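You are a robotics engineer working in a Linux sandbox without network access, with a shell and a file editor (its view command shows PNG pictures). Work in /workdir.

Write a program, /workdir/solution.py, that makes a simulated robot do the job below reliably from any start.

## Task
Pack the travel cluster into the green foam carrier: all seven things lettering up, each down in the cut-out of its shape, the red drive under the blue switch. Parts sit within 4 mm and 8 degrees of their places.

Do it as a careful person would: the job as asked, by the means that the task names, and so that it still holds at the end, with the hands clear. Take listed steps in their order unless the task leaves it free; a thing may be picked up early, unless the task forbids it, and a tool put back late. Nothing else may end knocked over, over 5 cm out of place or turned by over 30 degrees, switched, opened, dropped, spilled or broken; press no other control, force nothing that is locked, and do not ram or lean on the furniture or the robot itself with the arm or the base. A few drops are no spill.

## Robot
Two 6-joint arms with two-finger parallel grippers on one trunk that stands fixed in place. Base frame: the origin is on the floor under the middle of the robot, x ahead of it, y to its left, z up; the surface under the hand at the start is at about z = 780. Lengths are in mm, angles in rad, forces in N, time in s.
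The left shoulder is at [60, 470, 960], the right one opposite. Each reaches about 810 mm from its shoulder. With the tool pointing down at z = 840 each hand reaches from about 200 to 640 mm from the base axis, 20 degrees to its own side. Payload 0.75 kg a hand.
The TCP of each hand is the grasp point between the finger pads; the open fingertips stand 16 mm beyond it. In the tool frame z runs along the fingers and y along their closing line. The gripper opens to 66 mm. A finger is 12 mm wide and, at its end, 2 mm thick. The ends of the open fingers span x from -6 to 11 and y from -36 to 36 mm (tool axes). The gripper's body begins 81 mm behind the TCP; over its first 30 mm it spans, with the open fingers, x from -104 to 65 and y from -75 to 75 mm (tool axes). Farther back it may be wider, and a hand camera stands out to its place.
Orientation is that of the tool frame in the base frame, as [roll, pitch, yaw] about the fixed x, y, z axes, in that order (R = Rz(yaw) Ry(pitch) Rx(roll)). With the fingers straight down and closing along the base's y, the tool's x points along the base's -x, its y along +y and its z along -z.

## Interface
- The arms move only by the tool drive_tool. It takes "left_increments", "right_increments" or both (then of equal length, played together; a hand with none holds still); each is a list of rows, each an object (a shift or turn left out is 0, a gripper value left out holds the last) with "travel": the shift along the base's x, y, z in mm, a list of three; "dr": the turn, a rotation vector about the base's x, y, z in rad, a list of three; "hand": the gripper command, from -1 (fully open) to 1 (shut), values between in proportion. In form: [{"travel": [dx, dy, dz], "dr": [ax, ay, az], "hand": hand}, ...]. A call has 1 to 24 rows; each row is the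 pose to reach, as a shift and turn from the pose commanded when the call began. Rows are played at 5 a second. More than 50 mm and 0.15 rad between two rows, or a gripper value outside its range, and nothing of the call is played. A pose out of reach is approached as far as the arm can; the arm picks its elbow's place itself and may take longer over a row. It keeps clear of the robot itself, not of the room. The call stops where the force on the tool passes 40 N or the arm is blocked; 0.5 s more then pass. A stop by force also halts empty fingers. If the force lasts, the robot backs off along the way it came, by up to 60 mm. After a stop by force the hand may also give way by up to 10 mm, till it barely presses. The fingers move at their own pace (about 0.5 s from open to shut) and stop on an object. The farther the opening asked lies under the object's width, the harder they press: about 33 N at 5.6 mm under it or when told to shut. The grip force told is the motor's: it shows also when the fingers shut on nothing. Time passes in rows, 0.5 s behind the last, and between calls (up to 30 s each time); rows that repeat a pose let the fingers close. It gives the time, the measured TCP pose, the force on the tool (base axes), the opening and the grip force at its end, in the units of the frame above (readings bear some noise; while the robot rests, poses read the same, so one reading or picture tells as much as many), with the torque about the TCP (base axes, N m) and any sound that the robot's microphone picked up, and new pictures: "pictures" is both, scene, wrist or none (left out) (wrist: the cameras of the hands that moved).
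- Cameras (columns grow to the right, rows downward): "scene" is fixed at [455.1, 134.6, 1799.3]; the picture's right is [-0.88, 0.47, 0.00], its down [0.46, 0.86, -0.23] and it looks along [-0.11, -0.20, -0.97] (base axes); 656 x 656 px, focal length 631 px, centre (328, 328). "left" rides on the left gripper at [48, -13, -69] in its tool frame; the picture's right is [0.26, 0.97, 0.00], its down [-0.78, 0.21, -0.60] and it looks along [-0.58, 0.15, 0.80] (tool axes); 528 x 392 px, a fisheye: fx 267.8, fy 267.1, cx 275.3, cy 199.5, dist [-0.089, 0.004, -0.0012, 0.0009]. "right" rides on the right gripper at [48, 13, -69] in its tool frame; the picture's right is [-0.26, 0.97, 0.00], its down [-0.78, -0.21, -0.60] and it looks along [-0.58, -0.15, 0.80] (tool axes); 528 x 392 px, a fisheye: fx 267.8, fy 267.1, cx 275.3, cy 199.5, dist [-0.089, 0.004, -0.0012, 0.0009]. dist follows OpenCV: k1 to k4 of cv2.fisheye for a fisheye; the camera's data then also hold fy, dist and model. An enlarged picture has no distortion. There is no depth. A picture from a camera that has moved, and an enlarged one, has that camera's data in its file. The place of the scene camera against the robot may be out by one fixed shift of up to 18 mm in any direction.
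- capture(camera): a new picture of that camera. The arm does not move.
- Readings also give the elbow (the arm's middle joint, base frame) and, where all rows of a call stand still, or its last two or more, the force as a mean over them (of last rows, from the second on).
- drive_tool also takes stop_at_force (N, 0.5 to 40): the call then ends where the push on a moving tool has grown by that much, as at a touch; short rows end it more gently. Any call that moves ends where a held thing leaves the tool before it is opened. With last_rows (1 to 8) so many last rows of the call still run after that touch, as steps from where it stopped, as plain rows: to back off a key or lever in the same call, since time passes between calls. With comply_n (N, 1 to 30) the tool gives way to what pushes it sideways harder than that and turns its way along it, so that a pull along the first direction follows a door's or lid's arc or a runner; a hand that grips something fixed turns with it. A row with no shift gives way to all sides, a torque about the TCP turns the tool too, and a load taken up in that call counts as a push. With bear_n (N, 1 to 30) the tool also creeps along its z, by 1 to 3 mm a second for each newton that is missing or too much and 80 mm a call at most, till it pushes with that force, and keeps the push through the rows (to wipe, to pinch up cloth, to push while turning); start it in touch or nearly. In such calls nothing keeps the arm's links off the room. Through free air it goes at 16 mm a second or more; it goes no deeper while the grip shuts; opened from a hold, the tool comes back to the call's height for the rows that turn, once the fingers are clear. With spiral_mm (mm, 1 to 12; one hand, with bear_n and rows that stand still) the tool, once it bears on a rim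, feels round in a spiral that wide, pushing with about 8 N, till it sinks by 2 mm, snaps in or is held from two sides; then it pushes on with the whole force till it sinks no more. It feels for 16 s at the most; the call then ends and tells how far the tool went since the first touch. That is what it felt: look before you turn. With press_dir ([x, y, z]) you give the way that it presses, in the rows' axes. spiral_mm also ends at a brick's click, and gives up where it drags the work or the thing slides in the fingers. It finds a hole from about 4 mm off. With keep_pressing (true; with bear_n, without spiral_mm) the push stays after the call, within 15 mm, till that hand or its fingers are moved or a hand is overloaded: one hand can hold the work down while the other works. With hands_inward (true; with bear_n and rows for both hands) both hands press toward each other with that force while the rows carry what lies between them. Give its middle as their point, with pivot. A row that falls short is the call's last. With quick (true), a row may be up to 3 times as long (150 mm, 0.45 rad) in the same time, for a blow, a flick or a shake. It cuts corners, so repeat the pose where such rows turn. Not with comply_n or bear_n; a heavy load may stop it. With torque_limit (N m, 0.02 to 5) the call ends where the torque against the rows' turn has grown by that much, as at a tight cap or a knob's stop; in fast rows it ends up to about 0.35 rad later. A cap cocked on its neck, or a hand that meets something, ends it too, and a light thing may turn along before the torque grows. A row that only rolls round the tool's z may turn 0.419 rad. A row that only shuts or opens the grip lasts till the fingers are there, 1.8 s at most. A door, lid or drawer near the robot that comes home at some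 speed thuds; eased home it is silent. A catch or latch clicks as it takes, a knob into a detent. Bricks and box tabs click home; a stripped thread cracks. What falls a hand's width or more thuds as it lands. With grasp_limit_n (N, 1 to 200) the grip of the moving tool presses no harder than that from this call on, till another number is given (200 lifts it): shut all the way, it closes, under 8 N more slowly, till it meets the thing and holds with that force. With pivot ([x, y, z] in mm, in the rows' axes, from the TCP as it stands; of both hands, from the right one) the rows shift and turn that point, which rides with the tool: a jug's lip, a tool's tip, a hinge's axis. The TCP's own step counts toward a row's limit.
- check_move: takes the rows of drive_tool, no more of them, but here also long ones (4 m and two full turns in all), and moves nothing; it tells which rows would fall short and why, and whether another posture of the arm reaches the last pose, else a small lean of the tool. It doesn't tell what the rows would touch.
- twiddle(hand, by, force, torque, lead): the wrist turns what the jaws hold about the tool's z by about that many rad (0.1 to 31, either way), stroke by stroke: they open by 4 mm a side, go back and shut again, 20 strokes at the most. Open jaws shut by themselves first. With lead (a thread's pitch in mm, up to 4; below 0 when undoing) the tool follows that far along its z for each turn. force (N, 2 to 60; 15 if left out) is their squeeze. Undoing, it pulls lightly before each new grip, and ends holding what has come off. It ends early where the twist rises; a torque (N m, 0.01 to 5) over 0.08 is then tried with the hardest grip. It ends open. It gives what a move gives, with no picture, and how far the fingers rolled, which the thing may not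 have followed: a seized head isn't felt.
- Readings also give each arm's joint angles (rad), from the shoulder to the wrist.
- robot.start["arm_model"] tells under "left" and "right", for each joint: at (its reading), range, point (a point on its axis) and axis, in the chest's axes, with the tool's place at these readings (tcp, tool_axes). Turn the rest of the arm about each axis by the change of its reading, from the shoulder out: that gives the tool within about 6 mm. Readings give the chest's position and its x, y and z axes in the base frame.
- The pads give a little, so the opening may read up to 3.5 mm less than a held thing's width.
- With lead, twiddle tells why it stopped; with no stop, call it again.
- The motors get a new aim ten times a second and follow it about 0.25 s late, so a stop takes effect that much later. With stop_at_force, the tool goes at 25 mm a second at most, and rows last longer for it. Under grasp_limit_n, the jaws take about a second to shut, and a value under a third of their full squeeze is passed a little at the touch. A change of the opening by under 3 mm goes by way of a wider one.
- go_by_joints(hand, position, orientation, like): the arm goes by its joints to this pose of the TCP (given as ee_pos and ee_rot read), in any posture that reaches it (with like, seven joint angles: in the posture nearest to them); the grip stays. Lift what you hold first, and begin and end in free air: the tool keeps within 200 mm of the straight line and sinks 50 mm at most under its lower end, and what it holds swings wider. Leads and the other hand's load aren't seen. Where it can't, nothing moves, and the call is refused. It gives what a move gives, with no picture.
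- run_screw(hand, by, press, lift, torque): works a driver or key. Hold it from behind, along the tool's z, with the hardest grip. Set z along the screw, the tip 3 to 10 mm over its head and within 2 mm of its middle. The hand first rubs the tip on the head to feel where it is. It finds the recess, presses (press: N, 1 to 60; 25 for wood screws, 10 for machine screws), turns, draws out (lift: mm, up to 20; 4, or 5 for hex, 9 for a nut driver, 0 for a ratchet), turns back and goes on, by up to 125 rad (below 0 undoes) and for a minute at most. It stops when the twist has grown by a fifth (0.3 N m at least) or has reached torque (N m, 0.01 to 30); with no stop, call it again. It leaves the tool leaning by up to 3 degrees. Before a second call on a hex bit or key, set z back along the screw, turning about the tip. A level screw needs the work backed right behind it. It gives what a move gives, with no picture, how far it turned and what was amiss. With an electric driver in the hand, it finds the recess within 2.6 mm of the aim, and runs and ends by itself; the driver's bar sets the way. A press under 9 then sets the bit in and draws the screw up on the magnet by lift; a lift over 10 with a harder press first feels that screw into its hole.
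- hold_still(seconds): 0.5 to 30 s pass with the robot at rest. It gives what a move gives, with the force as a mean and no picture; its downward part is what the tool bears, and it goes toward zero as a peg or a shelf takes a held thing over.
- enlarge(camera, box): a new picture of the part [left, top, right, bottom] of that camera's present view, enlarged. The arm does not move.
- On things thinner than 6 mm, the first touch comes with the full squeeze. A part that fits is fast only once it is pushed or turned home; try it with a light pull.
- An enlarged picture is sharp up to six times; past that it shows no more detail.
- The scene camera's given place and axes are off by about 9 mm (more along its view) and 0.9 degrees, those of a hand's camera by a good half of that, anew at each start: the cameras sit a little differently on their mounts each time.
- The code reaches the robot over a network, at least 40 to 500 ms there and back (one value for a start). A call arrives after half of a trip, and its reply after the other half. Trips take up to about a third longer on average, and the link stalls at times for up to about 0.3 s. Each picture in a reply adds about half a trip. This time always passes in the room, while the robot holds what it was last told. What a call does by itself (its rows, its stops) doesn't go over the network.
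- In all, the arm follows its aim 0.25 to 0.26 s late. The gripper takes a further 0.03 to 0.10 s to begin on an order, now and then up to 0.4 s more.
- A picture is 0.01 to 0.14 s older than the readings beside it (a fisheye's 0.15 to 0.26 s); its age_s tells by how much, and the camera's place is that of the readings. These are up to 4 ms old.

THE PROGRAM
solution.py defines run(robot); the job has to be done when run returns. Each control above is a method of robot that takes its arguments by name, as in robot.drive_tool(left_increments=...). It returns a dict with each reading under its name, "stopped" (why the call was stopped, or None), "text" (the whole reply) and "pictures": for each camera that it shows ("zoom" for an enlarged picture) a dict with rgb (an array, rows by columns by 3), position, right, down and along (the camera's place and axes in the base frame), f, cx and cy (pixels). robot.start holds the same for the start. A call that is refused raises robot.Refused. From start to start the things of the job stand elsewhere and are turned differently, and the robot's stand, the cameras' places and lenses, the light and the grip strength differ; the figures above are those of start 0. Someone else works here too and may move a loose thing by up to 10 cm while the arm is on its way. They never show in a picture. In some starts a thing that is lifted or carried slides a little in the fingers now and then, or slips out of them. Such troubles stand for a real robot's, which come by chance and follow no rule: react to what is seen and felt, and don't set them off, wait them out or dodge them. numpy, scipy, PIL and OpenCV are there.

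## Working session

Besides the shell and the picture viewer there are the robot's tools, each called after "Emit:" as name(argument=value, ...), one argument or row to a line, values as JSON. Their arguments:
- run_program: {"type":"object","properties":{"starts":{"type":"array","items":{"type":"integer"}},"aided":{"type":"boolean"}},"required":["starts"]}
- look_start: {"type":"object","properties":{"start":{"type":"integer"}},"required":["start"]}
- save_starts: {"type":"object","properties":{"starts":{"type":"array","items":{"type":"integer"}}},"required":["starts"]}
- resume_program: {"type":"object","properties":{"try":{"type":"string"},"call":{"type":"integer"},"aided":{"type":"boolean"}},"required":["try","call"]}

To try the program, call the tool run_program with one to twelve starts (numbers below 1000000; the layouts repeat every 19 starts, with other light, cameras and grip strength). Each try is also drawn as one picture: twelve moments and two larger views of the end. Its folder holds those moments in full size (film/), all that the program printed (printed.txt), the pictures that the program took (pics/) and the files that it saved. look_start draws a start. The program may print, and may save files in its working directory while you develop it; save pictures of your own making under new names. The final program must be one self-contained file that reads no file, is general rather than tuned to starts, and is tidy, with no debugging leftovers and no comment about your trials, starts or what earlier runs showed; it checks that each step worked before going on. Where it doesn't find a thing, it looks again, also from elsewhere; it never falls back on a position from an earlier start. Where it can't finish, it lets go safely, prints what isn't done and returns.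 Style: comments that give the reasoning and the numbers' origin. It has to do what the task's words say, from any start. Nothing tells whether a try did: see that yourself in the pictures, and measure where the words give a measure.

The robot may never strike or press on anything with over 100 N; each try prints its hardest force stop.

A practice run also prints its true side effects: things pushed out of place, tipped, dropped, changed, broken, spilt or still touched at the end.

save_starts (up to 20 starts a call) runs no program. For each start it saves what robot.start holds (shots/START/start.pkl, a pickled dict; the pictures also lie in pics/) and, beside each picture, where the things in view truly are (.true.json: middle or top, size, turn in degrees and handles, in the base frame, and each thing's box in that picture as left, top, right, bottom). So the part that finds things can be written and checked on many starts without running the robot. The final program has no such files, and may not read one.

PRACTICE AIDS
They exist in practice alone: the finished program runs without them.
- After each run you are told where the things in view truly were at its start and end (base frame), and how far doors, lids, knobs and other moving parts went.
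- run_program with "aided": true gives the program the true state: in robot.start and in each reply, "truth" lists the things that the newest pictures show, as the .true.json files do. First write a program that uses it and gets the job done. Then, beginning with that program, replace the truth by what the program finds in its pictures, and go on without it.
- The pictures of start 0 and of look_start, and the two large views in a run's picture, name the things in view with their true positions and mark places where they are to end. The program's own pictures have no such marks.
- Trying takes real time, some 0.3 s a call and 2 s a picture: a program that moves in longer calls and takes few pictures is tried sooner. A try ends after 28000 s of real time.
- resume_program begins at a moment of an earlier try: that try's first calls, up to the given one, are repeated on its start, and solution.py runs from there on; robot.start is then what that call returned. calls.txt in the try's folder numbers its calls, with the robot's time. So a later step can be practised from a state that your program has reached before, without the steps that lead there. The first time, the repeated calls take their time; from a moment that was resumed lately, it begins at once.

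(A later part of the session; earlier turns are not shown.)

```bash
cd /workdir; ls; ls runs | tail -5; ls runs/016_start6; wc -l dev/parts/* dev/harness.py; cat runs/016_start6/log.txt | head -150
```

```text
__pycache__
dev
pics
runs
shots
solution.py
start0
013_start6
014_start0
015_start13
015_start17
016_start6
calls.txt
clutter.pkl
dbg
film
film.png
log.txt
moves.pkl
pics
printed.txt
solution.py
   98 dev/parts/10_base.py
  104 dev/parts/20_things.py
  356 dev/parts/30_vision.py
  235 dev/parts/40_arm.py
   97 dev/parts/50_hand.py
  287 dev/parts/60_plan.py
  400 dev/parts/70_job.py
   67 dev/harness.py
 1644 total
    go left [ 224.3  517.1 1116. ] miss [ 1.1 -1.4 -2.2  0.3  0.4 -0.2] open 66.1 
    go right [ 224.1 -516.9 1116. ] miss [-0.1 -0.  -7.2 -1.2 -0.   0.2] open 66.1 
      #1 S carrier at [448.4 214.1 805.6] yaw -178.1 tilt 0.6 moved [ -4.6   1.3  -8.4  -0.9   0.3 179.9] q 1.00 602 n2
      #1 S carrier at [448.4 214.1 805.6] yaw -178.1 tilt 0.6 moved [ 4.6 -1.3 -8.4  0.2  0.6 -0.1] q 1.00 602 n1
    go left [448.3 214.2 980.5] miss [ 2.6 -0.5  8.1 -0.4 -1.3  0.3] open 66.1 
      #2 W carrier at [453.5 249.7 814.8] yaw 174.0 tilt 6.8 moved [ -6.3 -35.4   0.8  -5.9   3.5  -7.8] q 1.00 354 n2
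    go left [ 224.3  517.1 1116. ] miss [-0.4  3.4 -2.5  0.3 -0.4  0.5] open 66.1 
    go right [339.7  22.7 980.5] miss [ 1.6  1.  11.5  0.9 -0.7 -0.3] open 66.1 
      #3 W carrier at [447.3 242.1 824.2] yaw 179.8 tilt 4.3 moved [  0.2 -28.   10.2  -1.8   3.9  -2. ] q 0.94 427 n4
    go right [ 224.1 -516.9 1116. ] miss [ 0.  -2.8 -7.2 -0.2  0.5 -0.4] open 66.1 
  shift [-13.4  22.7   8.4] [(array([-6.8, -0.5,  7.8]), np.float64(2.1), np.float64(0.98)), (array([2.4, 3.6, 2. ]), np.float64(4.1), np.float64(0.96))]
      #4 S carrier at [434.9 236.8 813.8] yaw -178.1 tilt 0.6 moved [ 0.   0.  -0.2  0.2  0.5 -0. ] q 1.00 602 n1
      #4 S red drive at [301.8  63.7 779.5] yaw 60.3 tilt 0.3 moved [-3.5  0.5 -0.5  0.3 -0.1  0.3] q 0.81 135 n3
      #4 S blue switch at [435.7 397.9 778.8] yaw 48.4 tilt 0.7 moved [ 0.1 -0.2 -1.2  0.7 -0.1  0.4] q 1.00 222 n1
      #4 S white node at [347.5 -44.3 779.9] yaw 108.0 tilt 0.2 moved [ 0.7 -0.2 -0.1 -0.2  0.2 -0. ] q 0.89 157 n1
      #4 S white node at [288.  404.5 779.6] yaw 122.0 tilt 0.4 moved [-0.7 -0.2 -0.4  0.4 -0.   2. ] q 0.80 141 n3
      #4 S white node at [792.4 131.  780. ] yaw 137.0 tilt 0.0 moved [ 5.8  5.  -0.  -0.   0.   5. ] q 0.23 41 n3
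      #4 S white node at [ 739.8 -162.   780.2] yaw 58.1 tilt 0.1 moved [-3.6 -6.4  0.2 -0.1 -0.  10.1] q 0.41 72 n3
      #4 S orange battery at [461.5  69.2 779.6] yaw 25.7 tilt 1.4 moved [-1.  -2.1 -0.4 -1.4  0.   1.7] q 0.97 181 n1
      #4 S black charger at [ 445.4 -222.7  780. ] yaw 35.3 tilt 0.3 moved [-2.6  0.7  0.  -0.3 -0.2  5.3] q 0.99 145 n1
      #4 S yellow aerial at [ 312.4 -362.8  779.9] yaw 3.5 tilt 0.0 moved [-0.1 -0.3 -0.1 -0.  -0.   3.5] q 0.93 124 n1
  survey carrier [434.9 236.8] -178.1 [('drive', 302.0, 64.0, 779.0, 60), ('switch', 436.0, 398.0, 779.0, 48), ('node', 347.0, -44.0, 780.0, 108), ('node', 288.0, 405.0, 780.0, 122), ('battery', 461.0, 70.0, 780.0, 26), ('charger', 445.0, -223.0, 780.0, 35), ('aerial', 312.0, -363.0, 780.0, 4)] clutter 15 packed 0
== pack red drive from [301.9  63.7 779.5] left lean -0 t=35
    go left [303.9  67.3 878.5] miss [ 2.4 -5.2  6.5 -2.2 -0.9  0.1] open 59.9 
      #5 W red drive at [309.5  61.2 778.7] yaw 61.0 tilt 1.5 moved [ 1.6 -7.8 -0.7  1.   1.   0.6] q 1.00 157 n1
    go left [311.9  65.  828.7] miss [ 2.7 -3.3  6.8 -1.5 -0.8  0. ] open 59.9 
      #6 W red drive at [309.4  61.  780. ] yaw 60.3 tilt 1.5 moved [-0.5  0.3  1.3  1.3  0.9 -0.7] q 1.00 167 n1
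    go left [311.9  64.7 830. ] miss [-0.3  0.5  0.5 -0.1  0.1 -0.5] open 59.9 
    go left [311.9  64.7 804. ] miss [ 0.   0.9 -0.8  0.  -0.1  0.1] open 59.9 
    go left [311.5  64.5 826.3] miss [-0.7 -1.1  1.4 -0.3 -0.5  0.1] open 43.0 
      #7 W red drive at [309.9  61.7 801.8] yaw 59.9 tilt 1.8 moved [-1.  -0.2  0.8  1.1  0.7 -0.3] q 1.00 130 n1
  -- insert corner [-1 -1]
    go left [420.1 210.7 888. ] miss [-0.3  0.9 -3.7  0.4 -1.9 -0. ] open 43.0 
      #8 W red drive at [418.4 213.8 868.1] yaw 1.6 tilt 11.1 moved [-0.1 -0.1  0.4  0.2  0.3  0.1] q 0.99 128 n1
      #8 W carrier at [443.1 230.3 818.4] yaw -179.1 tilt 2.0 moved [-7.9  6.8  4.4  0.4 -1.9 -1. ] q 0.98 253 n1
   rel [-6.5  7.5 61.7 10.7 -6.1  1.2] gap [-4.5  8.7] depth -53.8 held [ 4.2 -0.2  7.6] err [-5.2 -1.8  7.7] -3.2
    go left [430.2 205.2 841.6] miss [ 1.8 -4.4  4.8 -0.6 -0.9 -0.3] open 43.0 
      #9 W red drive at [427.  214.3 812.1] yaw 0.3 tilt 12.2 moved [ 0.1  0.1 -0.2 -0.4 -0.5 -0.1] q 1.00 129 n1
      #9 W carrier at [444.7 230.  813.1] yaw -179.8 tilt 0.3 moved [ 0.8  0.9 -0.9  0.2 -0.3 -0.7] q 0.97 279 n1
   rel [ 2.2  8.4 11.9 10.9 -6.1  0.6] gap [ 4.1 10. ] depth -3.9 held [ 4.2 -0.   7.8] err [-5.  -1.9  7.7] -2.5
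    go left [429.3 204.4 841.8] miss [ 0.2 -1.7  1.7  0.1 -0.6 -0.2] open 43.0 
    go left [429.3 204.4 841.8] miss [ 0.8  0.1  1.3  0.  -0.4  0.2] open 43.0 
    go left [429.3 204.4 827.8] miss [-0.5  0.2 -1.1  0.2  0.2 -0. ] open 43.0 T
      #10 W red drive at [428.5 208.9 804. ] yaw -0.1 tilt 12.6 moved [ 0.5  0.2 -0.4  0.8  0.5  0.2] q 0.89 114 n4
      #10 W carrier at [445.1 230.  813.9] yaw -179.8 tilt 0.1 moved [-0.3  0.1 -0.1  0.   0.  -0. ] q 0.92 269 n1
   rel [ 3.3  3.   3.1 11.1 -6.   0.3] gap [5.  4.8] depth 4.8 held [ 3.5 -0.   8.3] err [-4.9 -1.8  7.7] -2.3
    go left [421.8 197.3 828.2] miss [-3.5 -3.5 -0.4 -0.1  0.1 -0.3] open 43.0 T
      #11 W red drive at [425.8 205.2 803.9] yaw 0.4 tilt 11.8 moved [ 1.2  0.1 -0.7  0.2  1.5  0.2] q 0.86 112 n7
      #11 W carrier at [444.9 229.7 813.7] yaw -179.8 tilt 0.0 moved [ 0.2  0.3 -0.3 -0.   0.  -0. ] q 0.92 270 n1
   rel [ 0.7 -0.4  3.1 10.7 -4.9  0.6] gap [2.5 1.1] depth 4.0 held [2. 0. 9.] err [-5.  -1.8  7.7] -2.1
    go left [419.7 196.9 828.7] miss [-4.8 -3.1 -1.2 -0.1  0.2 -0.5] open 43.0 T
      #12 W red drive at [424.5 204.1 805.5] yaw -0.4 tilt 13.5 moved [-1.2 -0.   0.5 -0.  -1.9 -0.2] q 0.89 114 n9
      #12 W carrier at [444.8 228.8 814.2] yaw -179.8 tilt 0.1 moved [ 0.1  0.8  0.2 -0.1  0.  -0. ] q 0.93 270 n1
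   rel [-0.4 -0.6  4.3 10.5 -8.5  0.1] gap [1.5 1.3] depth 5.0 held [ 3.6 -0.   8.4] err [-5.  -1.9  7.7] -2.2
    go left [426.3 202.8 818.5] miss [-1.9 -3.8  0.8 -0.4 -0.1 -0.2] open 43.0 T
      #13 W red drive at [424.5 205.9 793.2] yaw 0.4 tilt 1.2 moved [ 0.1 -0.2  0.  -0.6  1.   0.1] q 0.97 117 n1
      #13 W carrier at [442.3 231.1 810.9] yaw -179.8 tilt 1.0 moved [ 2.5 -2.3 -3.1  0.6  0.9 -0. ] q 0.97 281 n1
   rel [ 1.9 -1.  -4.7  0.3  2.   0.2] gap [3.2 0.1] depth 3.5 held [ 3.2 -0.   8.4] err [-5.1 -0.8  7.8] 0.8
  -- inserted True
    go left [427.7 204.7 866.1] miss [-0.   1.2  0.1  0.2 -0.1 -0.5] open 49.0 
      #14 W red drive at [425.5 206.  779.8] yaw -179.9 tilt 7.4 moved [-3.2  1.2 -7.2  6.5  3.5 -0.3] q 0.93 139 n1
      #14 W carrier at [442.5 232.4 813.6] yaw -179.2 tilt 0.3 moved [-0.4 -1.2 -0.4 -0.3  0.2  0.6] q 0.99 354 n1
    go left [ 224.3  517.1 1116. ] miss [-2.7  3.6 -7.8  1.1 -0.   0.3] open 66.1 
      #15 S carrier at [435.2 235.9 813.9] yaw -177.8 tilt 0.6 moved [ 7.2 -3.8 -0.1  0.2  0.5  1.4] q 1.00 572 n1
      #15 S blue switch at [435.9 397.9 778.8] yaw 48.5 tilt 0.6 moved [ 0.2 -0.3 -1.2  0.6 -0.2  0.5] q 0.99 221 n1
      #15 S white node at [347.4 -44.3 779.8] yaw 107.9 tilt 0.2 moved [ 0.7 -0.1 -0.2 -0.1  0.2 -0.1] q 0.89 157 n1
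      #15 S white node at [288.  404.5 779.6] yaw 121.9 tilt 0.5 moved [ 0.6  2.  -0.4  0.5 -0.   1.9] q 0.82 145 n3
      #15 S white node at [795.4 120.4 780. ] yaw 0.9 tilt 0.1 moved [-4.3  3.4  0.  -0.  -0.1 -5.1] q 0.61 87 n3
      #15 S white node at [218.7  -1.7 779.9] yaw 90.6 tilt 0.0 moved [ 5.8  3.8 -0.1  0.   0.   0.6] q 0.45 80 n3
      #15 S white node at [ 739.7 -162.3  780.2] yaw 58.6 tilt 0.1 moved [-3.9 -6.5  0.2 -0.1 -0.1 10.6] q 0.39 69 n3
      #15 S orange battery at [461.4  69.2 779.6] yaw 25.7 tilt 1.4 moved [-1.  -2.1 -0.4 -1.4  0.   1.7] q 0.98 183 n1
      #15 S black charger at [ 445.4 -222.7  780. ] yaw 35.3 tilt 0.4 moved [-2.6  0.7  0.  -0.3 -0.2  5.3] q 0.99 145 n1
      #15 S yellow aerial at [ 312.4 -362.7  779.9] yaw 3.5 tilt 0.0 moved [-0.1 -0.2 -0.1  0.  -0.   3.5] q 0.94 125 n1
  survey carrier [435.2 235.9] -177.8 [('switch', 436.0, 398.0, 779.0, 49), ('node', 347.0, -44.0, 780.0, 108), ('node', 288.0, 405.0, 780.0, 122), ('battery', 461.0, 70.0, 780.0, 26), ('charger', 445.0, -223.0, 780.0, 35), ('aerial', 312.0, -363.0, 780.0, 4)] clutter 15 packed 1
== pack blue switch from [436.  397.7 778.8] left lean -0 t=114
    go left [438.8 400.8 882.8] miss [ 3.6 -1.5  1.8 -1.1 -1.3 -0.2] open 66.1 
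      #16 W blue switch at [444.6 395.4 781.2] yaw 47.8 tilt 0.5 moved [ 4.  -7.9  2.4  0.4 -0.3 -0.8] q 0.99 200 n1
    go left [447.4 398.3 836.2] miss [ 1.2  1.5  1.2 -0.2 -0.7  0.1] open 66.1 
      #17 W blue switch at [444.2 393.9 782.1] yaw 47.1 tilt 0.5 moved [-1.2 -0.5  0.9 -0.5  0.2 -0.7] q 0.99 194 n1
    go left [446.9 397.2 811.1] miss [ 0.2  0.1  0.7  0.  -0.   0.1] open 66.1 
    go left [447.5 397.6 832.3] miss [ 2.5  0.1  2.6  0.1 -0.6  0.2] open 55.4 
      #18 W blue switch at [441.2 393.2 801.6] yaw 46.8 tilt 1.1 moved [-1.6  0.   0.1 -0.4  0.5 -0.3] q 1.00 160 n1
  -- insert corner [-1 -1]
    go left [422.  209.9 892.3] miss [-0.6 -2.8  3.3 -0.2 -0.7  0.5] open 55.4 
      #19 W blue switch at [419.1 216.7 861.2] yaw 1.1 tilt 9.3 moved [-0.3 -0.1  0.4  0.1  0.3 -0.2] q 0.98 157 n1
      #19 W carrier at [444.2 230.2 818.2] yaw -179.0 tilt 0.8 moved [-8.8  6.   4.2 -0.4 -0.7 -1.2] q 0.97 186 n1
   rel [-5.8 11.2 42.8  8.  -4.5  0.5] gap [-4.  12.6] depth -35.2 held [ 5.6 -0.1  4.8] err [-5.3 -1.6  7.7] -3.0
    go left [431.5 204.3 858.9] miss [-0.2 -1.2 -0.   0.2 -0.4 -0.2] open 55.4 
      #20 W blue switch at [428.9 209.2 829.5] yaw 1.1 tilt 9.8 moved [ 0.   0.3 -0.5  0.7 -0.2  0.2] q 0.97 157 n1
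      #20 W carrier at [444.9 229.7 813. ] yaw -179.2 tilt 0.1 moved [ 0.1 -0.  -1.   0.1 -0.1 -0.2] q 0.98 244 n1
   rel [ 3.7  3.8 16.4  8.7 -4.8  0.6] gap [5.5 5.1] depth -8.2 held [ 5.6 -0.1  5.2] err [-5.1 -1.7  7.7] -2.0
    go left [431.4 204.4 845.3] miss [ 0.2  0.6 -0.3 -0.   0.2  0.1] open 55.4 T
      #21 W blue switch at [427.6 207.8 816.3] yaw 0.4 tilt 8.9 moved [-0.  -0.2  0.3 -0.8  0.1  0. ] q 0.99 160 n1
      #21 W carrier at [444.5 229.7 814. ] yaw -179.3 tilt 0.1 moved [ 0.4  0.1 -0.   0.  -0.1 -0.2] q 0.99 276 n1
   rel [ 2.8  2.4  2.3  7.5 -4.9  0.1] gap [4.3 4. ] depth 5.4 held [ 5.6 -0.   5. ] err [-5.1 -1.7  7.7] -2.1
    go left [424.  197.1 845.1] miss [-3.9 -3.1 -0.6 -0.2  0.3 -0.1] open 55.4 T
      #22 W blue switch at [424.  203.8 817.6] yaw 0.3 tilt 9.7 moved [ 0.  -0.   0.  -0.1  0.  -0. ] q 0.99 159 n1
      #22 W carrier at [444.8 229.  814.6] yaw -179.4 tilt 0.0 moved [-0.2  0.7  0.6 -0.   0.  -0.1] q 1.00 263 n1
   rel [-1.  -1.   3.1  8.3 -5.   0.1] gap [0.6 0.7] depth 5.0 held [5.5 0.  4.9] err [-5.1 -1.7  7.7] -2.6
    go left [428.3 202.6 831. ] miss [-2.7 -2.9 -8.2 -0.4  0.3  1.2] open 55.4 T
      #23 W blue switch at [426.3 205.3 812.1] yaw -0.7 tilt 1.1 moved [ 0.1  0.   0.   0.1 -0.6 -0.1] q 0.99 160 n1
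      #23 W carrier at [444.  231.  811.6] yaw -179.5 tilt 0.8 moved [ 0.7 -2.  -2.4  0.3  0.7 -0.1] q 0.99 263 n1
   rel [ 2.  -1.6  0.6  0.7 -0.4 -1.2] gap [2.7 0.6] depth 0.0 held [5.6 0.  4.9] err [-5.2 -1.   7.8] -0.2
    go left [427.3 204.8 830.9] miss [ -4.5  -0.5 -10.7   0.2   0.8   1.1] open 55.4 T
      #24 W blue switch at [425.7 205.4 813.1] yaw -0.5 tilt 0.8 moved [ 0.  0.  0.  0. -0. -0.] q 0.99 160 n1
      #24 W carrier at [442.9 231.1 813. ] yaw -179.5 tilt 0.1 moved [ 0.7  0.1 -1.   0.  -0.1  0. ] q 0.99 271 n1
   rel [ 2.5 -1.5  0.1 -0.2 -0.8 -1.1] gap [3.2 0.6] depth 0.5 held [5.7 0.  4.9] err [-5.2 -1.   7.8] 0.8
    go left [426.7 204.7 830.9] miss [ -5.2  -1.  -11.5   0.4   1.    1. ] open 55.4 T
  -- inserted False
    go left [431.6 205.8 862.4] miss [ 0.8  1.3  0.6  0.  -0.3 -0.2] open 55.4 
  -- insert corner [-1  1]
    go left [429.4 208.2 892. ] miss [ 0.1  0.6  3.5 -0.1 -0.5  0. ] open 55.4 
      #25 W blue switch at [426.1 203.6 860.3] yaw 0.8 tilt 9.2 moved [ 0.  -0.   0.  -0.1  0.   0. ] q 0.99 159 n1
      #25 W carrier at [442.2 231.8 813.1] yaw -179.1 tilt 0.9 moved [ 0.7 -0.7 -0.9 -0.4  0.8  0.3] q 0.98 240 n1
   rel [ 4.  -3.6 47.6 -8.5 -3.6 -0.3] gap [5.6 5.1] depth -40.5 held [ 5.6 -0.   4.9] err [-5.9 -0.6  7.8] 2.0
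    go left [427.7 208.3 859. ] miss [ 0.3 -1.  -0.7 -0.2 -0.4  0.2] open 55.4 
      #26 W blue switch at [424.1 205.3 831.6] yaw 1.0 tilt 9.0 moved [-0.1  0.1 -0.1  0.2  0.1 -0. ] q 0.99 160 n1
      #26 W carrier at [441.  230.7 814.1] yaw -179.6 tilt 0.2 moved [ 0.2  0.6  0.1  0.1 -0.2 -0.5] q 0.98 262 n1
   rel [ 2.9 -1.2 17.4 -7.7 -4.6  0.3] gap [4.2 3.2] depth -9.9 held [ 5.7 -0.   5. ] err [-5.8 -0.7  7.8] 1.9
    go left [427.5 207.9 845. ] miss [ 1.   0.4  0.5 -0.1 -0.3 -0.1] open 55.4 T
      #27 W blue switch at [423.4 203.4 816.4] yaw 1.0 tilt 9.6 moved [ 0.1 -0.  -0.1 -0.1 -0.4  0. ] q 0.98 158 n1
      #27 W carrier at [440.2 229.8 813.9] yaw -179.7 tilt 0.2 moved [ 1.   0.9 -0.1  0.1 -0.1 -0.1] q 0.99 265 n1
   rel [ 3.  -2.3  2.4 -8.  -5.1  0.3] gap [4.5 4.3] depth 5.7 held [ 5.7 -0.   5.1] err [-5.6 -0.7  7.8] 1.9
    go left [419.6 214.1 845.1] miss [-2.5  2.5 -2.2  0.5  0.8 -0.3] open 55.4 T
      #28 W blue switch at [419.1 207.4 819.1] yaw 1.0 tilt 10.2 moved [ 0.1  0.  -0.   0.2  0.1  0. ] q 0.98 157 n1
      #28 W carrier at [440.  229.8 814.3] yaw -179.8 tilt 0.2 moved [ 0.3  0.1  0.3  0.1  0.2 -0.2] q 0.99 249 n1
   rel [-0.9  1.7  4.8 -8.4 -5.4  0.4] gap [0.5 0.5] depth 3.7 held [ 5.6 -0.1  5.1] err [-5.6 -0.5  7.8] 1.6
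    go left [423.3 208.  831.1] miss [-3.2 -0.1 -1.7  0.1  0.7 -0.1] open 55.4 T
      #29 W blue switch at [421.  208.  804.1] yaw 0.3 tilt 0.6 moved [-0.1 -0.   0.2 -0.3  0.2  0. ] q 0.99 159 n1
      #29 W carrier at [441.9 230.9 814.7] yaw -179.7 tilt 0.7 moved [-2.  -1.1  0.7  0.1 -0.7  0.1] q 0.96 257 n1
   rel [ -0.9   1.2 -10.9  -0.2  -1.1   0. ] gap [0.3 0. ] depth 11.9 held [5.6 0.  5. ] err [-5.1 -1.   7.8] 0.7
  -- inserted True
    go left [423.5 205.2 876.2] miss [-0.6  1.3 -0.3  0.2 -0.  -0.5] open 66.1 
      #30 W blue switch at [422.  208.4 802.2] yaw -179.2 tilt 0.8 moved [ 0.2 -1.6 -0.8  0.7  0.4  0.5] q 1.00 208 n1
      #30 W carrier at [442.7 232.1 814. ] yaw -179.1 tilt 0.3 moved [-0.6 -1.2 -0.  -0.2  0.2  0.6] q 0.98 342 n1
    go left [ 224.3  517.1 1116. ] miss [-1.6  4.6 -7.3  1.1  0.4  0.5] open 66.1 
      #31 S carrier at [434.8 236.  814. ] yaw -177.8 tilt 0.6 moved [ 7.7 -4.3  0.   0.2  0.5  1.3] q 1.00 527 n1
      #31 S white node at [347.4 -44.3 779.8] yaw 107.9 tilt 0.2 moved [ 0.7 -0.2 -0.2 -0.1  0.2 -0.1] q 0.89 157 n1
      #31 S white node at [795.3 120.3 780. ] yaw 0.7 tilt 0.1 moved [-4.4  3.3  0.  -0.  -0.1 -5.3] q 0.62 88 n3
      #31 S white node at [ 735.4 -157.   780. ] yaw 56.0 tilt 0.1 moved [-2.8  0.2 -0.   0.   0.1  8. ] q 0.38 66 n3
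      #31 S orange battery at [461.5  69.3 779.6] yaw 25.7 tilt 1.4 moved [-0.9 -2.1 -0.4 -1.4  0.   1.7] q 0.96 178 n1
      #31 S black charger at [ 445.3 -222.8  780. ] yaw 35.2 tilt 0.4 moved [-2.7  0.7  0.  -0.3 -0.2  5.2] q 0.97 142 n1
      #31 S black charger at [211.  172.2 780. ] yaw 9.0 tilt 0.1 moved [-8.9  3.7  0.   0.1 -0.  -3. ] q 0.68 100 n3
      #31 S yellow aerial at [ 312.4 -362.7  779.9] yaw 3.7 tilt 0.0 moved [-0.1 -0.2 -0.1  0.  -0.   3.7] q 0.96 128 n1
    go left [ 319.9  420.  1006.5] miss [ 1.4 -1.4 -1.3 -0.2 -0.8 -0.1] open 66.1 
      #32 W white node at [298.8 413.8 779.5] yaw 122.2 tilt 3.3 moved [ 1.7  0.4 -0.5 -3.3  0.2  2.3] q 1.00 134 n1
    go left [ 224.3  517.1 1116. ] miss [-1.2  0.1 -1.6  0.2  0.1  0.2] open 66.1 
  survey carrier [434.8 236. ] -177.8 [('node', 347.0, -44.0, 780.0, 108), ('battery', 461.0, 70.0, 780.0, 26), ('charger', 445.0, -223.0, 780.0, 35), ('aerial', 312.0, -363.0, 780.0, 4), ('node', 298.0, 413.0, 779.0, 122)] clutter 15 packed 2
== pack white node from [297.7 413.2 779.5] left lean -0 t=213
    go left [295.5 416.8 882.5] miss [ 2.5 -1.6 -1.6 -0.8 -1.9  0.3] open 54.0 
```

```bash
cd /workdir/dev; cat parts/10_base.py parts/20_things.py parts/30_vision.py
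```

```text
import copy
import itertools
from collections import Counter, namedtuple

import cv2
import numpy as np
from scipy.ndimage import gaussian_filter
from scipy.spatial import ConvexHull, cKDTree
from scipy.spatial.transform import Rotation

DEG = np.pi / 180
UP = np.array([0.0, 0.0, 1.0])


# ---------------------------------------------------------------- poses (4 x 4 matrices, mm)

def pose(rot, place):
    m = np.zeros(np.shape(rot)[:-2] + (4, 4))
    m[..., :3, :3], m[..., :3, 3], m[..., 3, 3] = rot, place, 1
    return m


def inverse(m):
    return np.linalg.inv(m)


def apply(m, points):
    """Points given in the frame(s) m, in the frame that m is given in."""
    place = m[:3, 3] if m.ndim == 2 else m[..., None, :3, 3]
    return np.asarray(points, float) @ np.swapaxes(m[..., :3, :3], -1, -2) + place


def turn(vector):
    return cv2.Rodrigues(np.asarray(vector, float))[0]


def about(axis, angle):
    """The turn(s) about the x (0), y (1) or z (2) axis."""
    rot = np.zeros(np.shape(angle) + (3, 3))
    a, b = (axis + 1) % 3, (axis + 2) % 3
    rot[..., axis, axis] = 1
    rot[..., a, a] = rot[..., b, b] = np.cos(angle)
    rot[..., b, a], rot[..., a, b] = np.sin(angle), -np.sin(angle)
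    return rot


def turn_vector(rot):
    return Rotation.from_matrix(rot).as_rotvec()


def level(x, y, z, yaw=0.0):
    return pose(about(2, yaw), [x, y, z])


def shifted(m, by):
    return pose(m[..., :3, :3], m[..., :3, 3] + by)


def raised(m, by):
    return shifted(m, UP * by)


def yaw_of(m):
    return np.arctan2(m[..., 1, 0], m[..., 0, 0])


def tilt_of(m):
    return np.arccos(np.clip(m[2, 2], -1, 1))


def wrap(angle, period=2 * np.pi):
    return (angle + period / 2) % period - period / 2


def norm(v):
    return np.linalg.norm(v, axis=-1)


def unit(v):
    return v / (norm(v)[..., None] + 1e-12)


def difference(a, b):
    """Shift and turn that take pose b to pose a, in the axes that both are given in."""
    return np.r_[a[:3, 3] - b[:3, 3], turn_vector(a[:3, :3] @ b[:3, :3].T)]


def between(a, b, share):
    step = difference(b, a) * share
    return pose(turn(step[3:]) @ a[:3, :3], a[:3, 3] + step[:3])


class Trouble(Exception):
    """A step did not work; the hands are in a state from which the job can go on."""


class Stopped(Trouble):
    """The robot ended a move early, for a force or a block."""


# ---------------------------------------------------------------- the things and the carrier
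# All sizes were measured in close pictures. A thing's frame lies in the middle of its underside,
# x along its length; the carrier's frame lies in the middle of the foam's top.

TABLE = 780.0
FOAM_TOP = TABLE + 34
FOAM = np.array([334.0, 154.0])
CLEARANCE = 1.2                  # between a thing and each wall of its cut-out


def rounded_ring(length, width, radius, z):
    arcs = np.linspace(0, np.pi / 2, 12 if radius > 10 else 5)
    ring = []
    for quarter, signs in enumerate([(1, 1), (-1, 1), (-1, -1), (1, -1)]):
        angles = arcs + quarter * np.pi / 2
        middle = (np.array([length, width]) / 2 - radius) * signs
        ring.append(middle + radius * np.c_[np.cos(angles), np.sin(angles)])
    ring = np.vstack(ring)
    return np.c_[ring, np.full(len(ring), z)]


class Kind:
    """A kind of thing: a box with rounded upright edges and a 1 mm bevel."""

    def __init__(self, name, colour, size, radius):
        self.name, self.colour, self.size = name, colour, np.array(size, float)
        self.length, self.width, self.height = self.size
        self.radius, self.round = radius, 2 * radius == self.width
        # The turn about the vertical after which it fits its cut-out again.
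        self.period = np.pi / 8 if self.round else np.pi / 2 if self.length == self.width else np.pi
        self.like_turns = pose(about(2, np.arange(0, 2 * np.pi - 0.01, self.period)), 0)
        self.hull = np.vstack([
            rounded_ring(self.length - 2 * bevel, self.width - 2 * bevel, radius - bevel, z)
            for bevel, z in [(1, 0), (0, 1), (0, self.height - 1), (1, self.height)]])


DRIVE = Kind("red drive", "red", (72, 44, 16), 5)
SWITCH = Kind("blue switch", "blue", (94, 56, 23), 4)
NODE = Kind("white node", "white", (80, 38, 22), 7)
BATTERY = Kind("orange battery", "orange", (97, 24, 24), 4)
CHARGER = Kind("black charger", "black", (44, 44, 28), 5)
AERIAL = Kind("yellow aerial", "yellow", (50, 50, 23), 25)
CARRIER = Kind("carrier", "foam", (342, 162, FOAM_TOP - TABLE), 2)


class Pocket:
    """A cut-out: its rim and its floor as poses of the thing in the carrier's frame."""

    def __init__(self, kind, x, y, yaw, rim_depth, floor_depth):
        self.kind = kind
        self.rim = level(x, y, -rim_depth, yaw)
        self.floor = level(x, y, -floor_depth, yaw)
        self.size = kind.size[:2] + 2 * CLEARANCE


DRIVE_POCKET = Pocket(DRIVE, 20, 24, 0, 13, 29)
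SWITCH_POCKET = Pocket(SWITCH, 20, 24, 0, 0, 13)
POCKETS = [DRIVE_POCKET, SWITCH_POCKET,
           Pocket(NODE, -131, 0, np.pi / 2, 0, 13), Pocket(NODE, -71, 0, np.pi / 2, 0, 13),
           Pocket(BATTERY, 20, -50, 0, 0, 13), Pocket(CHARGER, 120, -37, 0, 0, 13),
           Pocket(AERIAL, 120, 34, 0, 0, 13)]
NOTCH = np.array([28.0, 76.0])   # the finger room across the switch's cut-out


def along_edges(corners, step):
    """Evenly spread points on a closed line, and its direction at each."""
    ahead = np.roll(corners, -1, 0) - corners
    ends = np.r_[0, np.cumsum(norm(ahead))]
    marks = np.arange(step / 2, ends[-1], step)
    side = np.searchsorted(ends, marks, "right") - 1
    return corners[side] + unit(ahead[side]) * (marks - ends[side])[:, None], unit(ahead[side])


def foam_edges():
    """Points on the edges of the foam's top, and at each the way off the foam."""
    (a, b), (c, d) = SWITCH_POCKET.size / 2, NOTCH / 2
    half = np.array([(a, -b, 0), (a, b, 0), (c, b, 0), (c, d, 0), (-c, d, 0), (-c, b, 0)])
    rings = [rounded_ring(*FOAM, 0, 0)[::-1], apply(SWITCH_POCKET.rim, np.vstack([half, -half]))]
    for pocket in POCKETS[2:]:
        radius = pocket.size[0] / 2 if pocket.kind.round else 0
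        rings.append(apply(pocket.rim, rounded_ring(*pocket.size, radius, 0)))
    points, ahead = (np.vstack(part) for part in zip(*[along_edges(ring, 4.0) for ring in rings]))
    return points, np.cross(UP, ahead)


FOAM_EDGES = foam_edges()


# ---------------------------------------------------------------- the fingers
# Corners in the tool frame, y counted outward from the finger's inner face (from the hand cameras).

FINGERTIP = 16.0
FINGER_OUTLINE = np.array([(13.8, 13.3, -8), (9.3, 1.7, 16), (9.3, 0, 16), (-0.8, 0, 16), (-11.7, 3, -15)])
FINGER_PARTS = [np.vstack([FINGER_OUTLINE, [(-0.8, 1.7, 16), (-9.7, 14, -9), (15, 3, -15)]]),
                np.array([(x, y, z) for x, y, z in
                          [(-12, 3, -15), (-10, 14, -8), (-11, 24, -12), (-14, 30, -24), (-26, 36, -55),
                           (-26, 5, -55), (15, 3, -15), (14, 14, -8), (15, 24, -12), (17, 30, -24),
                           (22, 36, -55), (22, 5, -55)]])]


def finger(points, side, opening):
    return (points + [0, opening / 2, 0]) * [1, side, 1]


# ---------------------------------------------------------------- pictures
# A pixel's tone is (log red/green, log blue/green, log green) less that of the table's wood in the
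# same camera, which takes out colour cast and brightness. Each colour is a line of tones, from
# pale under glare to full, with the range of its log green.

COLOURS = {
    "wood": ([(-0.03, 0.04), (0.1, -0.08)], (-1.3, 0.35)),
    "foam": ([(-0.29, 0.2), (-0.29, 0.13), (-0.38, 0.0)], (-1.2, 0.8)),
    "white": ([(-0.09, 0.2), (-0.3, 0.38), (-0.32, 0.47)], (-0.1, 1.0)),
    "black": ([(0.0, 0.2), (-0.16, 0.31), (-0.3, 0.47)], (-3.0, -0.3)),
    "blue": ([(-0.42, 0.6), (-0.58, 0.75), (-1.1, 1.1)], (-1.6, 0.3)),
    "red": ([(0.25, 0.3), (0.44, 0.27), (0.9, 0.1), (1.4, 0.15)], (-2.0, 0.2)),
    "orange": ([(0.15, 0.05), (0.45, -0.45), (0.6, -0.8), (0.9, -1.4)], (-0.1, 0.5)),
    "yellow": ([(-0.2, -0.12), (-0.18, -0.35), (0.0, -0.6), (0.05, -1.6)], (0.0, 0.9)),
}
TONE_LOW, TONE_STEP, TONE_BINS = np.array([-1.2, -1.8, -2.6]), np.array([0.04, 0.04, 0.1]), (66, 76, 36)


def colour_table():
    """For each bin of tones the number of the nearest colour."""
    tones = TONE_LOW + TONE_STEP * (np.moveaxis(np.indices(TONE_BINS), 0, -1) + 0.5)
    distances = []
    for line, (dark, bright) in COLOURS.values():
        dots = np.vstack([np.linspace(a, b, 12) for a, b in zip(line, line[1:])])
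        off_line = norm(tones[:, :, 0, None, :2] - dots).min(-1)[..., None]
        distances.append(np.hypot(off_line, 0.5 * (tones[..., 2] - np.clip(tones[..., 2], dark, bright))))
    return np.argmin(distances, 0).astype(np.uint8)


COLOUR_TABLE = colour_table()


def tone_bins(tones):
    return np.clip((tones - TONE_LOW) / TONE_STEP, 0, np.array(TONE_BINS) - 1).astype(int)


def sample(image, pixels):
    pixels = np.asarray(pixels, np.float32)
    return cv2.remap(image, pixels[..., 0], pixels[..., 1], cv2.INTER_LINEAR)


def grid(middle, reach, step, z):
    """Points of a level square; rows run along y, columns along x."""
    marks = np.arange(-reach, reach + step / 2, step)
    x, y = np.meshgrid(middle[0] + marks, middle[1] + marks)
    return np.dstack([x, y, np.full_like(x, z)])


def camera_pose(picture):
    axes = np.transpose([picture["right"], picture["down"], picture["along"]])
    return pose(Rotation.from_matrix(axes).as_matrix(), picture["position"])


class View:
    """A picture with the pose of its camera. `clear` marks the pixels that may be judged."""

    def __init__(self, picture, at, wood=None):
        self.pose, self.rgb, self.bend = at, picture["rgb"], picture.get("dist")
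        self.focal = np.array([picture["f"], picture.get("fy", picture["f"])])
        self.centre = np.array([picture["cx"], picture["cy"]])
        self.light = ((self.rgb.astype(np.float32) / 255 + 0.055) / 1.055) ** 2.4
        self.clear = np.ones(self.rgb.shape[:2], np.float32)
        if self.bend is not None:    # the fisheye's circle ends 267 px from its centre
            rows, columns = np.indices(self.clear.shape)
            self.clear[np.hypot(columns - self.centre[0], rows - self.centre[1]) > 261] = 0
        red, green, blue = cv2.split(np.log(cv2.GaussianBlur(self.rgb.astype(np.float32), (0, 0), 0.6) + 6))
        self.tone = np.dstack([red - green, blue - green, green])
        self.wood = self.wood_tone() if wood is None else wood
        self.tone -= self.wood
        self.colours = COLOUR_TABLE[tuple(np.moveaxis(tone_bins(self.tone), -1, 0))]

    def wood_tone(self):
        """The median of what is brown on the table in front of the robot."""
        pixels = self.project(grid((600, 0), 300, 4, TABLE))
        tones = sample(self.tone, pixels)[sample(self.clear, pixels) > 0.99]
        brown = tones[(np.abs(tones[:, :2] - [0.35, -0.5]) < 0.25).all(1)]
        return np.median(brown, 0) if len(brown) > 100 else np.array([0.32, -0.47, 4.75], np.float32)

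    def project(self, points):
        seen = apply(inverse(self.pose), points)
        if self.bend is None:
            return seen[..., :2] / np.maximum(seen[..., 2:], 1e-3) * self.focal + self.centre
        angle = np.arctan2(norm(seen[..., :2]), seen[..., 2])
        inside = np.minimum(angle, 1.3) ** 2
        radius = angle * (1 + sum(k * inside ** (i + 1) for i, k in enumerate(self.bend)))
        return unit(seen[..., :2]) * radius[..., None] * self.focal + self.centre

    def shows(self, colour):
        return (self.colours == list(COLOURS).index(colour)).astype(np.float32)

    def silhouette(self, points):
        """Those of a convex body's points that make its outline, in order."""
        rays = points - self.pose[:3, 3]
        ahead = unit(unit(rays).mean(0))
        across = unit(np.cross(self.pose[:3, 1], ahead))
        flat = rays @ np.c_[across, np.cross(ahead, across)] / np.maximum(rays @ ahead, 1)[:, None]
        return points[cv2.convexHull(flat.astype(np.float32) * 1000, returnPoints=False)[:, 0]]

    def without(self, bodies, margin=3):
        """The same view with what these convex bodies cover left unjudged."""
        other = copy.copy(self)
        other.clear = self.clear.copy()
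        for points in bodies:
            line = self.project(along_edges(self.silhouette(points), 1.5)[0])
            line = np.round(np.clip(line, -2000, 2000)).astype(np.int32)
            cv2.fillPoly(other.clear, [line], 0)
            cv2.polylines(other.clear, [line], True, 0, 2 * margin)
        return other

    def from_above(self, image, points):
        """An image's values at points of the room, and how well each is seen."""
        pixels = self.project(points)
        seen = sample(self.clear, pixels)
        return sample(image, pixels) * seen, seen


# ---------------------------------------------------------------- finding things roughly

def search(view, colour, size, z, middle, reach, step, yaws):
    """Where level rectangles (with one yaw: discs) of a colour lie: [(score, pose)], best first.

    The score is the share of the colour inside the shape, less a fine for the same colour in a
    ring round it; what is hidden counts for little."""
    points = grid(middle, reach + size[0] / 2, step, z)
    found, seen = view.from_above(view.shows(colour), points)
    found = cv2.morphologyEx(found, cv2.MORPH_CLOSE, np.ones((5, 5)))    # fills in the lettering
    pad = int((norm(size[:2]) / 2 + 12) / step) + 1
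    spots = grid((0, 0), pad * step, step, 0)
    outside = [(np.abs(spots @ turn([0, 0, yaw]))[..., :2] - size[:2] / 2).max(-1) for yaw in yaws]
    if len(yaws) == 1:
        outside = [norm(spots) - size[0] / 2]
    kernels = [[(area / area.sum()).astype(np.float32) for area in (gap < 0, (gap > 4) & (gap < 12))]
               for gap in outside]
    padded = [np.pad(image, pad) for image in (found, seen)]
    out = []
    for left, top, wide, high, area in cv2.connectedComponentsWithStats(np.uint8(found > 0.5))[2][1:]:
        if not 0.2 < area * step ** 2 / (size[0] * size[1]) < 8:
            continue
        parts = [image[top:top + high + 2 * pad, left:left + wide + 2 * pad] for image in padded]
        scores = []
        for pair in kernels:
            (inner, inner_seen), (ring, ring_seen) = (
                [cv2.matchTemplate(part, kernel, cv2.TM_CCORR) for part in parts] for kernel in pair)
            scores.append(inner / (0.7 * inner_seen + 0.3) - 1.5 * ring / (0.7 * ring_seen + 0.3))
        yaw, row, column = np.unravel_index(np.argmax(scores), np.shape(scores))
        place = points[top + row, left + column]
        if norm(place[:2] - middle[:2]) < reach:
            out.append((np.max(scores), level(*place, yaws[yaw])))
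    return sorted(out, key=lambda hit: -hit[0])


def search_thing(view, kind, middle, reach, z=TABLE):
    yaws = [0.0] if kind.round else np.arange(0, kind.period, 6 * DEG)
    lift = 0.6 * kind.height     # seen at a slant, the outline lies about this high
    found = search(view, kind.colour, kind.size, z + lift, middle, reach, 2.5, yaws)
    return [(score, raised(at, -lift)) for score, at in found if score > 0.25]


# ---------------------------------------------------------------- fitting outlines closely

class Fit(namedtuple("Fit", "pose share count")):
    """Share and count are of the edge points in view that end within about a pixel of an edge."""

    @property
    def quality(self):
        return self.share * min(self.count / 60, 1)


class Probes:
    """Short lines of pixels across a model's edges, from inside to outside."""

    def __init__(self, view, points, outward, width):
        pixels = view.project(points)
        along = unit(view.project(points + 0.1 * np.cross(outward, unit(points - view.pose[:3, 3]))) - pixels)
        normals = along[:, ::-1] * [1, -1]
        normals *= np.sign(((view.project(points + 0.1 * outward) - pixels) * normals).sum(1))[:, None]
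        self.view, self.width = view, width
        self.step = max(0.5, width / 8)
        self.half = int(max(2.5, 0.6 * width) / self.step)     # samples on each side of an edge
        count = int(width / self.step) + self.half
        self.offsets = (np.arange(-count, count) + 0.5) * self.step
        lines = pixels[:, None] + normals[:, None] * self.offsets[:, None]
        keep = sample(view.clear, lines)[:, count - self.half:count + self.half].min(1) > 0.99
        keep &= norm(normals) > 0.5
        self.points, self.pixels, self.normals = points[keep], pixels[keep], normals[keep]
        self.lines, self.along = lines[keep], along[keep]

    def values(self, image):
        return sum(sample(image, self.lines + side * self.along[:, None]) for side in (-1, 0, 1)) / 3

    def drop(self, values):
        """At each place along the lines: the mean just inside less the mean just outside."""
        sums = np.cumsum(np.insert(values, 0, 0, axis=1), 1) / self.half
        h = self.half
        return 2 * sums[:, h:-h] - sums[:, :-2 * h] - sums[:, 2 * h:]

    def pick(self, strength, least):
        """The offset of the strongest near edge on each line, and whether there is one."""
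        places = self.offsets[self.half - 1:-self.half] + self.step / 2
        strength = strength * (self.drop(np.abs(np.gradient(self.values(self.view.clear), axis=1))) == 0)
        best = (strength - 0.4 * least * np.abs(places) / self.width).argmax(1)
        rows = np.arange(len(best))
        offsets, found = places[best], strength[rows, best] > least
        if self.step == 0.5:
            # Blur mixes light evenly, so the edge lies in the middle of the change in light.
            light = self.values(self.view.light)
            change = np.maximum(-(np.diff(light, axis=1) * self.drop(light)[rows, best][:, None]).sum(-1), 0)
            middles = self.offsets[1:] - self.step / 2
            weights = change ** 2 * (np.abs(middles - offsets[:, None]) < 2.2) + 1e-20
            offsets = np.clip((weights * middles).sum(1) / weights.sum(1), offsets - 1.5, offsets + 1.5)
        return offsets, found

    def colour_edges(self, colour):
        """Edges of a body, by the tones that this very picture shows inside and outside it."""
        bins = tuple(np.moveaxis(tone_bins(self.values(self.view.tone)) // 2, -1, 0))
        is_colour = self.values(self.view.shows(colour))
        sure = self.values(self.view.clear) * np.minimum(np.abs(self.offsets) / self.width, 1)
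        counts = []
        for weights in ((self.offsets < 0) * (0.2 + 0.8 * is_colour), (self.offsets > 0) * (1 - 0.8 * is_colour)):
            table = np.zeros(np.array(TONE_BINS) // 2)
            np.add.at(table, bins, weights * sure)
            counts.append(gaussian_filter(table, 0.6)[bins] + 0.01)
        return self.pick(self.drop(counts[0] / (counts[0] + counts[1])), 0.3)

    def foam_edges(self):
        """Edges of the foam's top, which is brighter than the walls and the shell beside it."""
        foam = self.values(self.view.shows("foam") + self.view.shows("white"))
        on_foam = np.cumsum(np.insert(foam, 0, 0, axis=1), 1)
        on_foam = (on_foam[:, self.half:-self.half] - on_foam[:, :-2 * self.half]) / self.half > 0.5
        darker = self.drop(self.values(self.view.tone)[..., 2])
        return self.pick((np.minimum(darker, 0.15) + 0.1 * darker) * on_foam, 0.035)


def fit(view, at, edges, find, widths, expected, doubt):
    """Move a model's pose till its edges lie on those of the picture.

    `doubt` tells how far it may lie from the expected pose (3 in mm, 3 in rad, in its own axes)."""
    for width in widths:
        probes = Probes(view, *edges(at), width)
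        if len(probes.points) < 10:
            return Fit(at, 0.0, 0)
        offsets, found = find(probes)
        goal = probes.pixels + probes.normals * offsets[:, None]
        points = apply(inverse(at), probes.points)
        for scale in np.array([1.0, 0.5, 0.25, 0.2]) * width:
            pixels = view.project(apply(at, points))
            miss = ((goal - pixels) * probes.normals).sum(1)
            slope = np.transpose([((view.project(apply(at, points + axis * 0.01)) - pixels)
                                   * probes.normals).sum(1) / 0.01 for axis in np.eye(3)])
            slope = np.c_[slope, np.cross(points, slope)]
            # Neighbouring points err together, so each counts as if it were 1.5 px uncertain or more.
            weights = found / (1 + (miss / scale) ** 2) / max(1.5, 0.6 * width) ** 2
            off = difference(inverse(at) @ expected, np.eye(4))
            step = np.linalg.solve((slope.T * weights) @ slope + np.diag(doubt ** -2.0),
                                   (slope.T * weights) @ miss + off / doubt ** 2)
            at = at @ pose(turn(step[3:]), step[:3])
    good = found & (np.abs(miss) < 1.2)
    return Fit(at, good.mean(), good.sum())


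def spread(xy, z, tilt, yaw):
    return np.array([xy, xy, z, tilt * DEG, tilt * DEG, yaw * DEG])


def widths_for(view, at, reach):
    """Shrinking search widths in px, for a pose that may be `reach` mm off."""
    first = np.clip(reach * view.focal[0] / norm(at[:3, 3] - view.pose[:3, 3]), 4, 36)
    return list(np.geomspace(first, 2, int(np.log(first / 2) / 0.35) + 2))


def fit_thing(view, kind, at, doubt, sunk_to=-np.inf):
    """`sunk_to` is the height of the rim that hides a thing's lower part."""
    def edges(at):
        hull = apply(at, kind.hull)
        hull[:, 2] = np.maximum(hull[:, 2], sunk_to)
        points, ahead = along_edges(view.silhouette(hull), 1.5)
        outward = unit(np.cross(ahead, points - view.pose[:3, 3]))
        middle = apply(at, [0, 0, kind.height / 2])
        return points, outward * np.sign(((points - middle) * outward).sum(1))[:, None]

    return fit(view, at, edges, lambda probes: probes.colour_edges(kind.colour),
               widths_for(view, at, 1.5 * doubt[0]), at, doubt)


def fit_carrier(view, at, doubt):
    def edges(at):
        return apply(at, FOAM_EDGES[0]), FOAM_EDGES[1] @ at[:3, :3].T

    return fit(view, at, edges, Probes.foam_edges, widths_for(view, at, 1.5 * doubt[0]), at, doubt)


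def fit_fingers(view, tool, opening):
    """The tool's pose as the hand camera sees it. The camera sits some 5 mm off its given place."""
    points, outward, eye = [], [], apply(inverse(tool), view.pose[:3, 3])
    for side in (-1, 1):
        corners = finger(FINGER_OUTLINE, side, opening)
        middle = corners.mean(0)
        for a, b in zip(corners, corners[1:]):
            line = np.linspace(a, b, int(min(norm(b - a) / 0.4, 30)) + 2)[1:-1]
            away = unit(np.cross(b - a, eye - line))
            points.append(line)
            outward.append(away * np.sign(((line - middle) * away).sum(1))[:, None])
    points, outward = np.vstack(points), np.vstack(outward)
    across, deep = np.arange(-14, 15, 1.4), np.arange(-24, 25, 3.0)
    shifts = np.array(list(itertools.product(across, across, deep))) @ view.pose[:3, :3].T @ tool[:3, :3]
    # Light, capped a little under the wood's, shows the outline but hardly the finger's own edges.
    bright = np.minimum(np.exp(2 * view.tone[..., 2]), 0.7)
    inner, outer = (sample(bright, view.project(apply(tool, (points + by * outward)[::3] + shifts[:, None])))
                    for by in (-1.2, 1.2))
    fits = [fit(view, tool @ pose(np.eye(3), shift), lambda at: (apply(at, points), outward @ at[:3, :3].T),
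                lambda probes: probes.pick(-probes.drop(probes.values(view.tone)[..., 2]), 0.15),
                (5, 3, 2), tool, spread(7, 7, 0.5, 0.5))
            for shift in shifts[np.argsort((inner - outer).mean(1))[:4]]]
    return max(fits, key=lambda result: result.count)


def best_fit(fits):
    """The first very good one of fits made as they are needed, or else the best."""
    best = Fit(None, 0.0, 0)
    for result in fits:
        best = max(best, result, key=lambda one: one.quality)
        if best.quality > 0.86:
            break
    return best


def nudged(at, shift, tilt):
    """A pose, and then others round it to start a fit from."""
    steps = [(0, 0, 0), (shift, 0, 0), (-shift, 0, 0), (0, 0, shift), (0, 0, -shift), (0, shift, 0), (0, -shift, 0)]
    tilts = [(0, tilt, 0), (0, -tilt, 0), (tilt, 0, 0), (-tilt, 0, 0)] if tilt else []
    return [at @ level(*step) for step in steps] + [at @ pose(turn(np.radians(way)), 0) for way in tilts]


def like(kind, at, near):
    """Of the turns in which a thing looks the same, the one nearest to another pose's."""
    off = yaw_of(at) - yaw_of(near)
    return at @ level(0, 0, 0, (0 if kind.round else wrap(off, kind.period)) - off)


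def find_carrier(view, near, reach, doubt):
    """The carrier within `reach` of a pose; with no pose, anywhere and either way round."""
    def starts():
        if near is not None:
            yield near
        middle = np.array([480, 0]) if near is None else near[:2, 3]
        yaws = np.arange(-90, 90, 4) * DEG + (0 if near is None else yaw_of(near))
        for _, at in search(view, "foam", FOAM, FOAM_TOP, middle, reach, 5, yaws)[:2]:
            for along, flip in itertools.product((0, -20, 20), (0, np.pi) if near is None else (0,)):
                yield at @ level(along, 0, 0, flip)
        if near is not None:
            for x, y in itertools.product((-22, 0, 22), repeat=2):
                yield near @ level(x, y, 0)

    return best_fit(fit_carrier(view, at, doubt) for at in starts())
```

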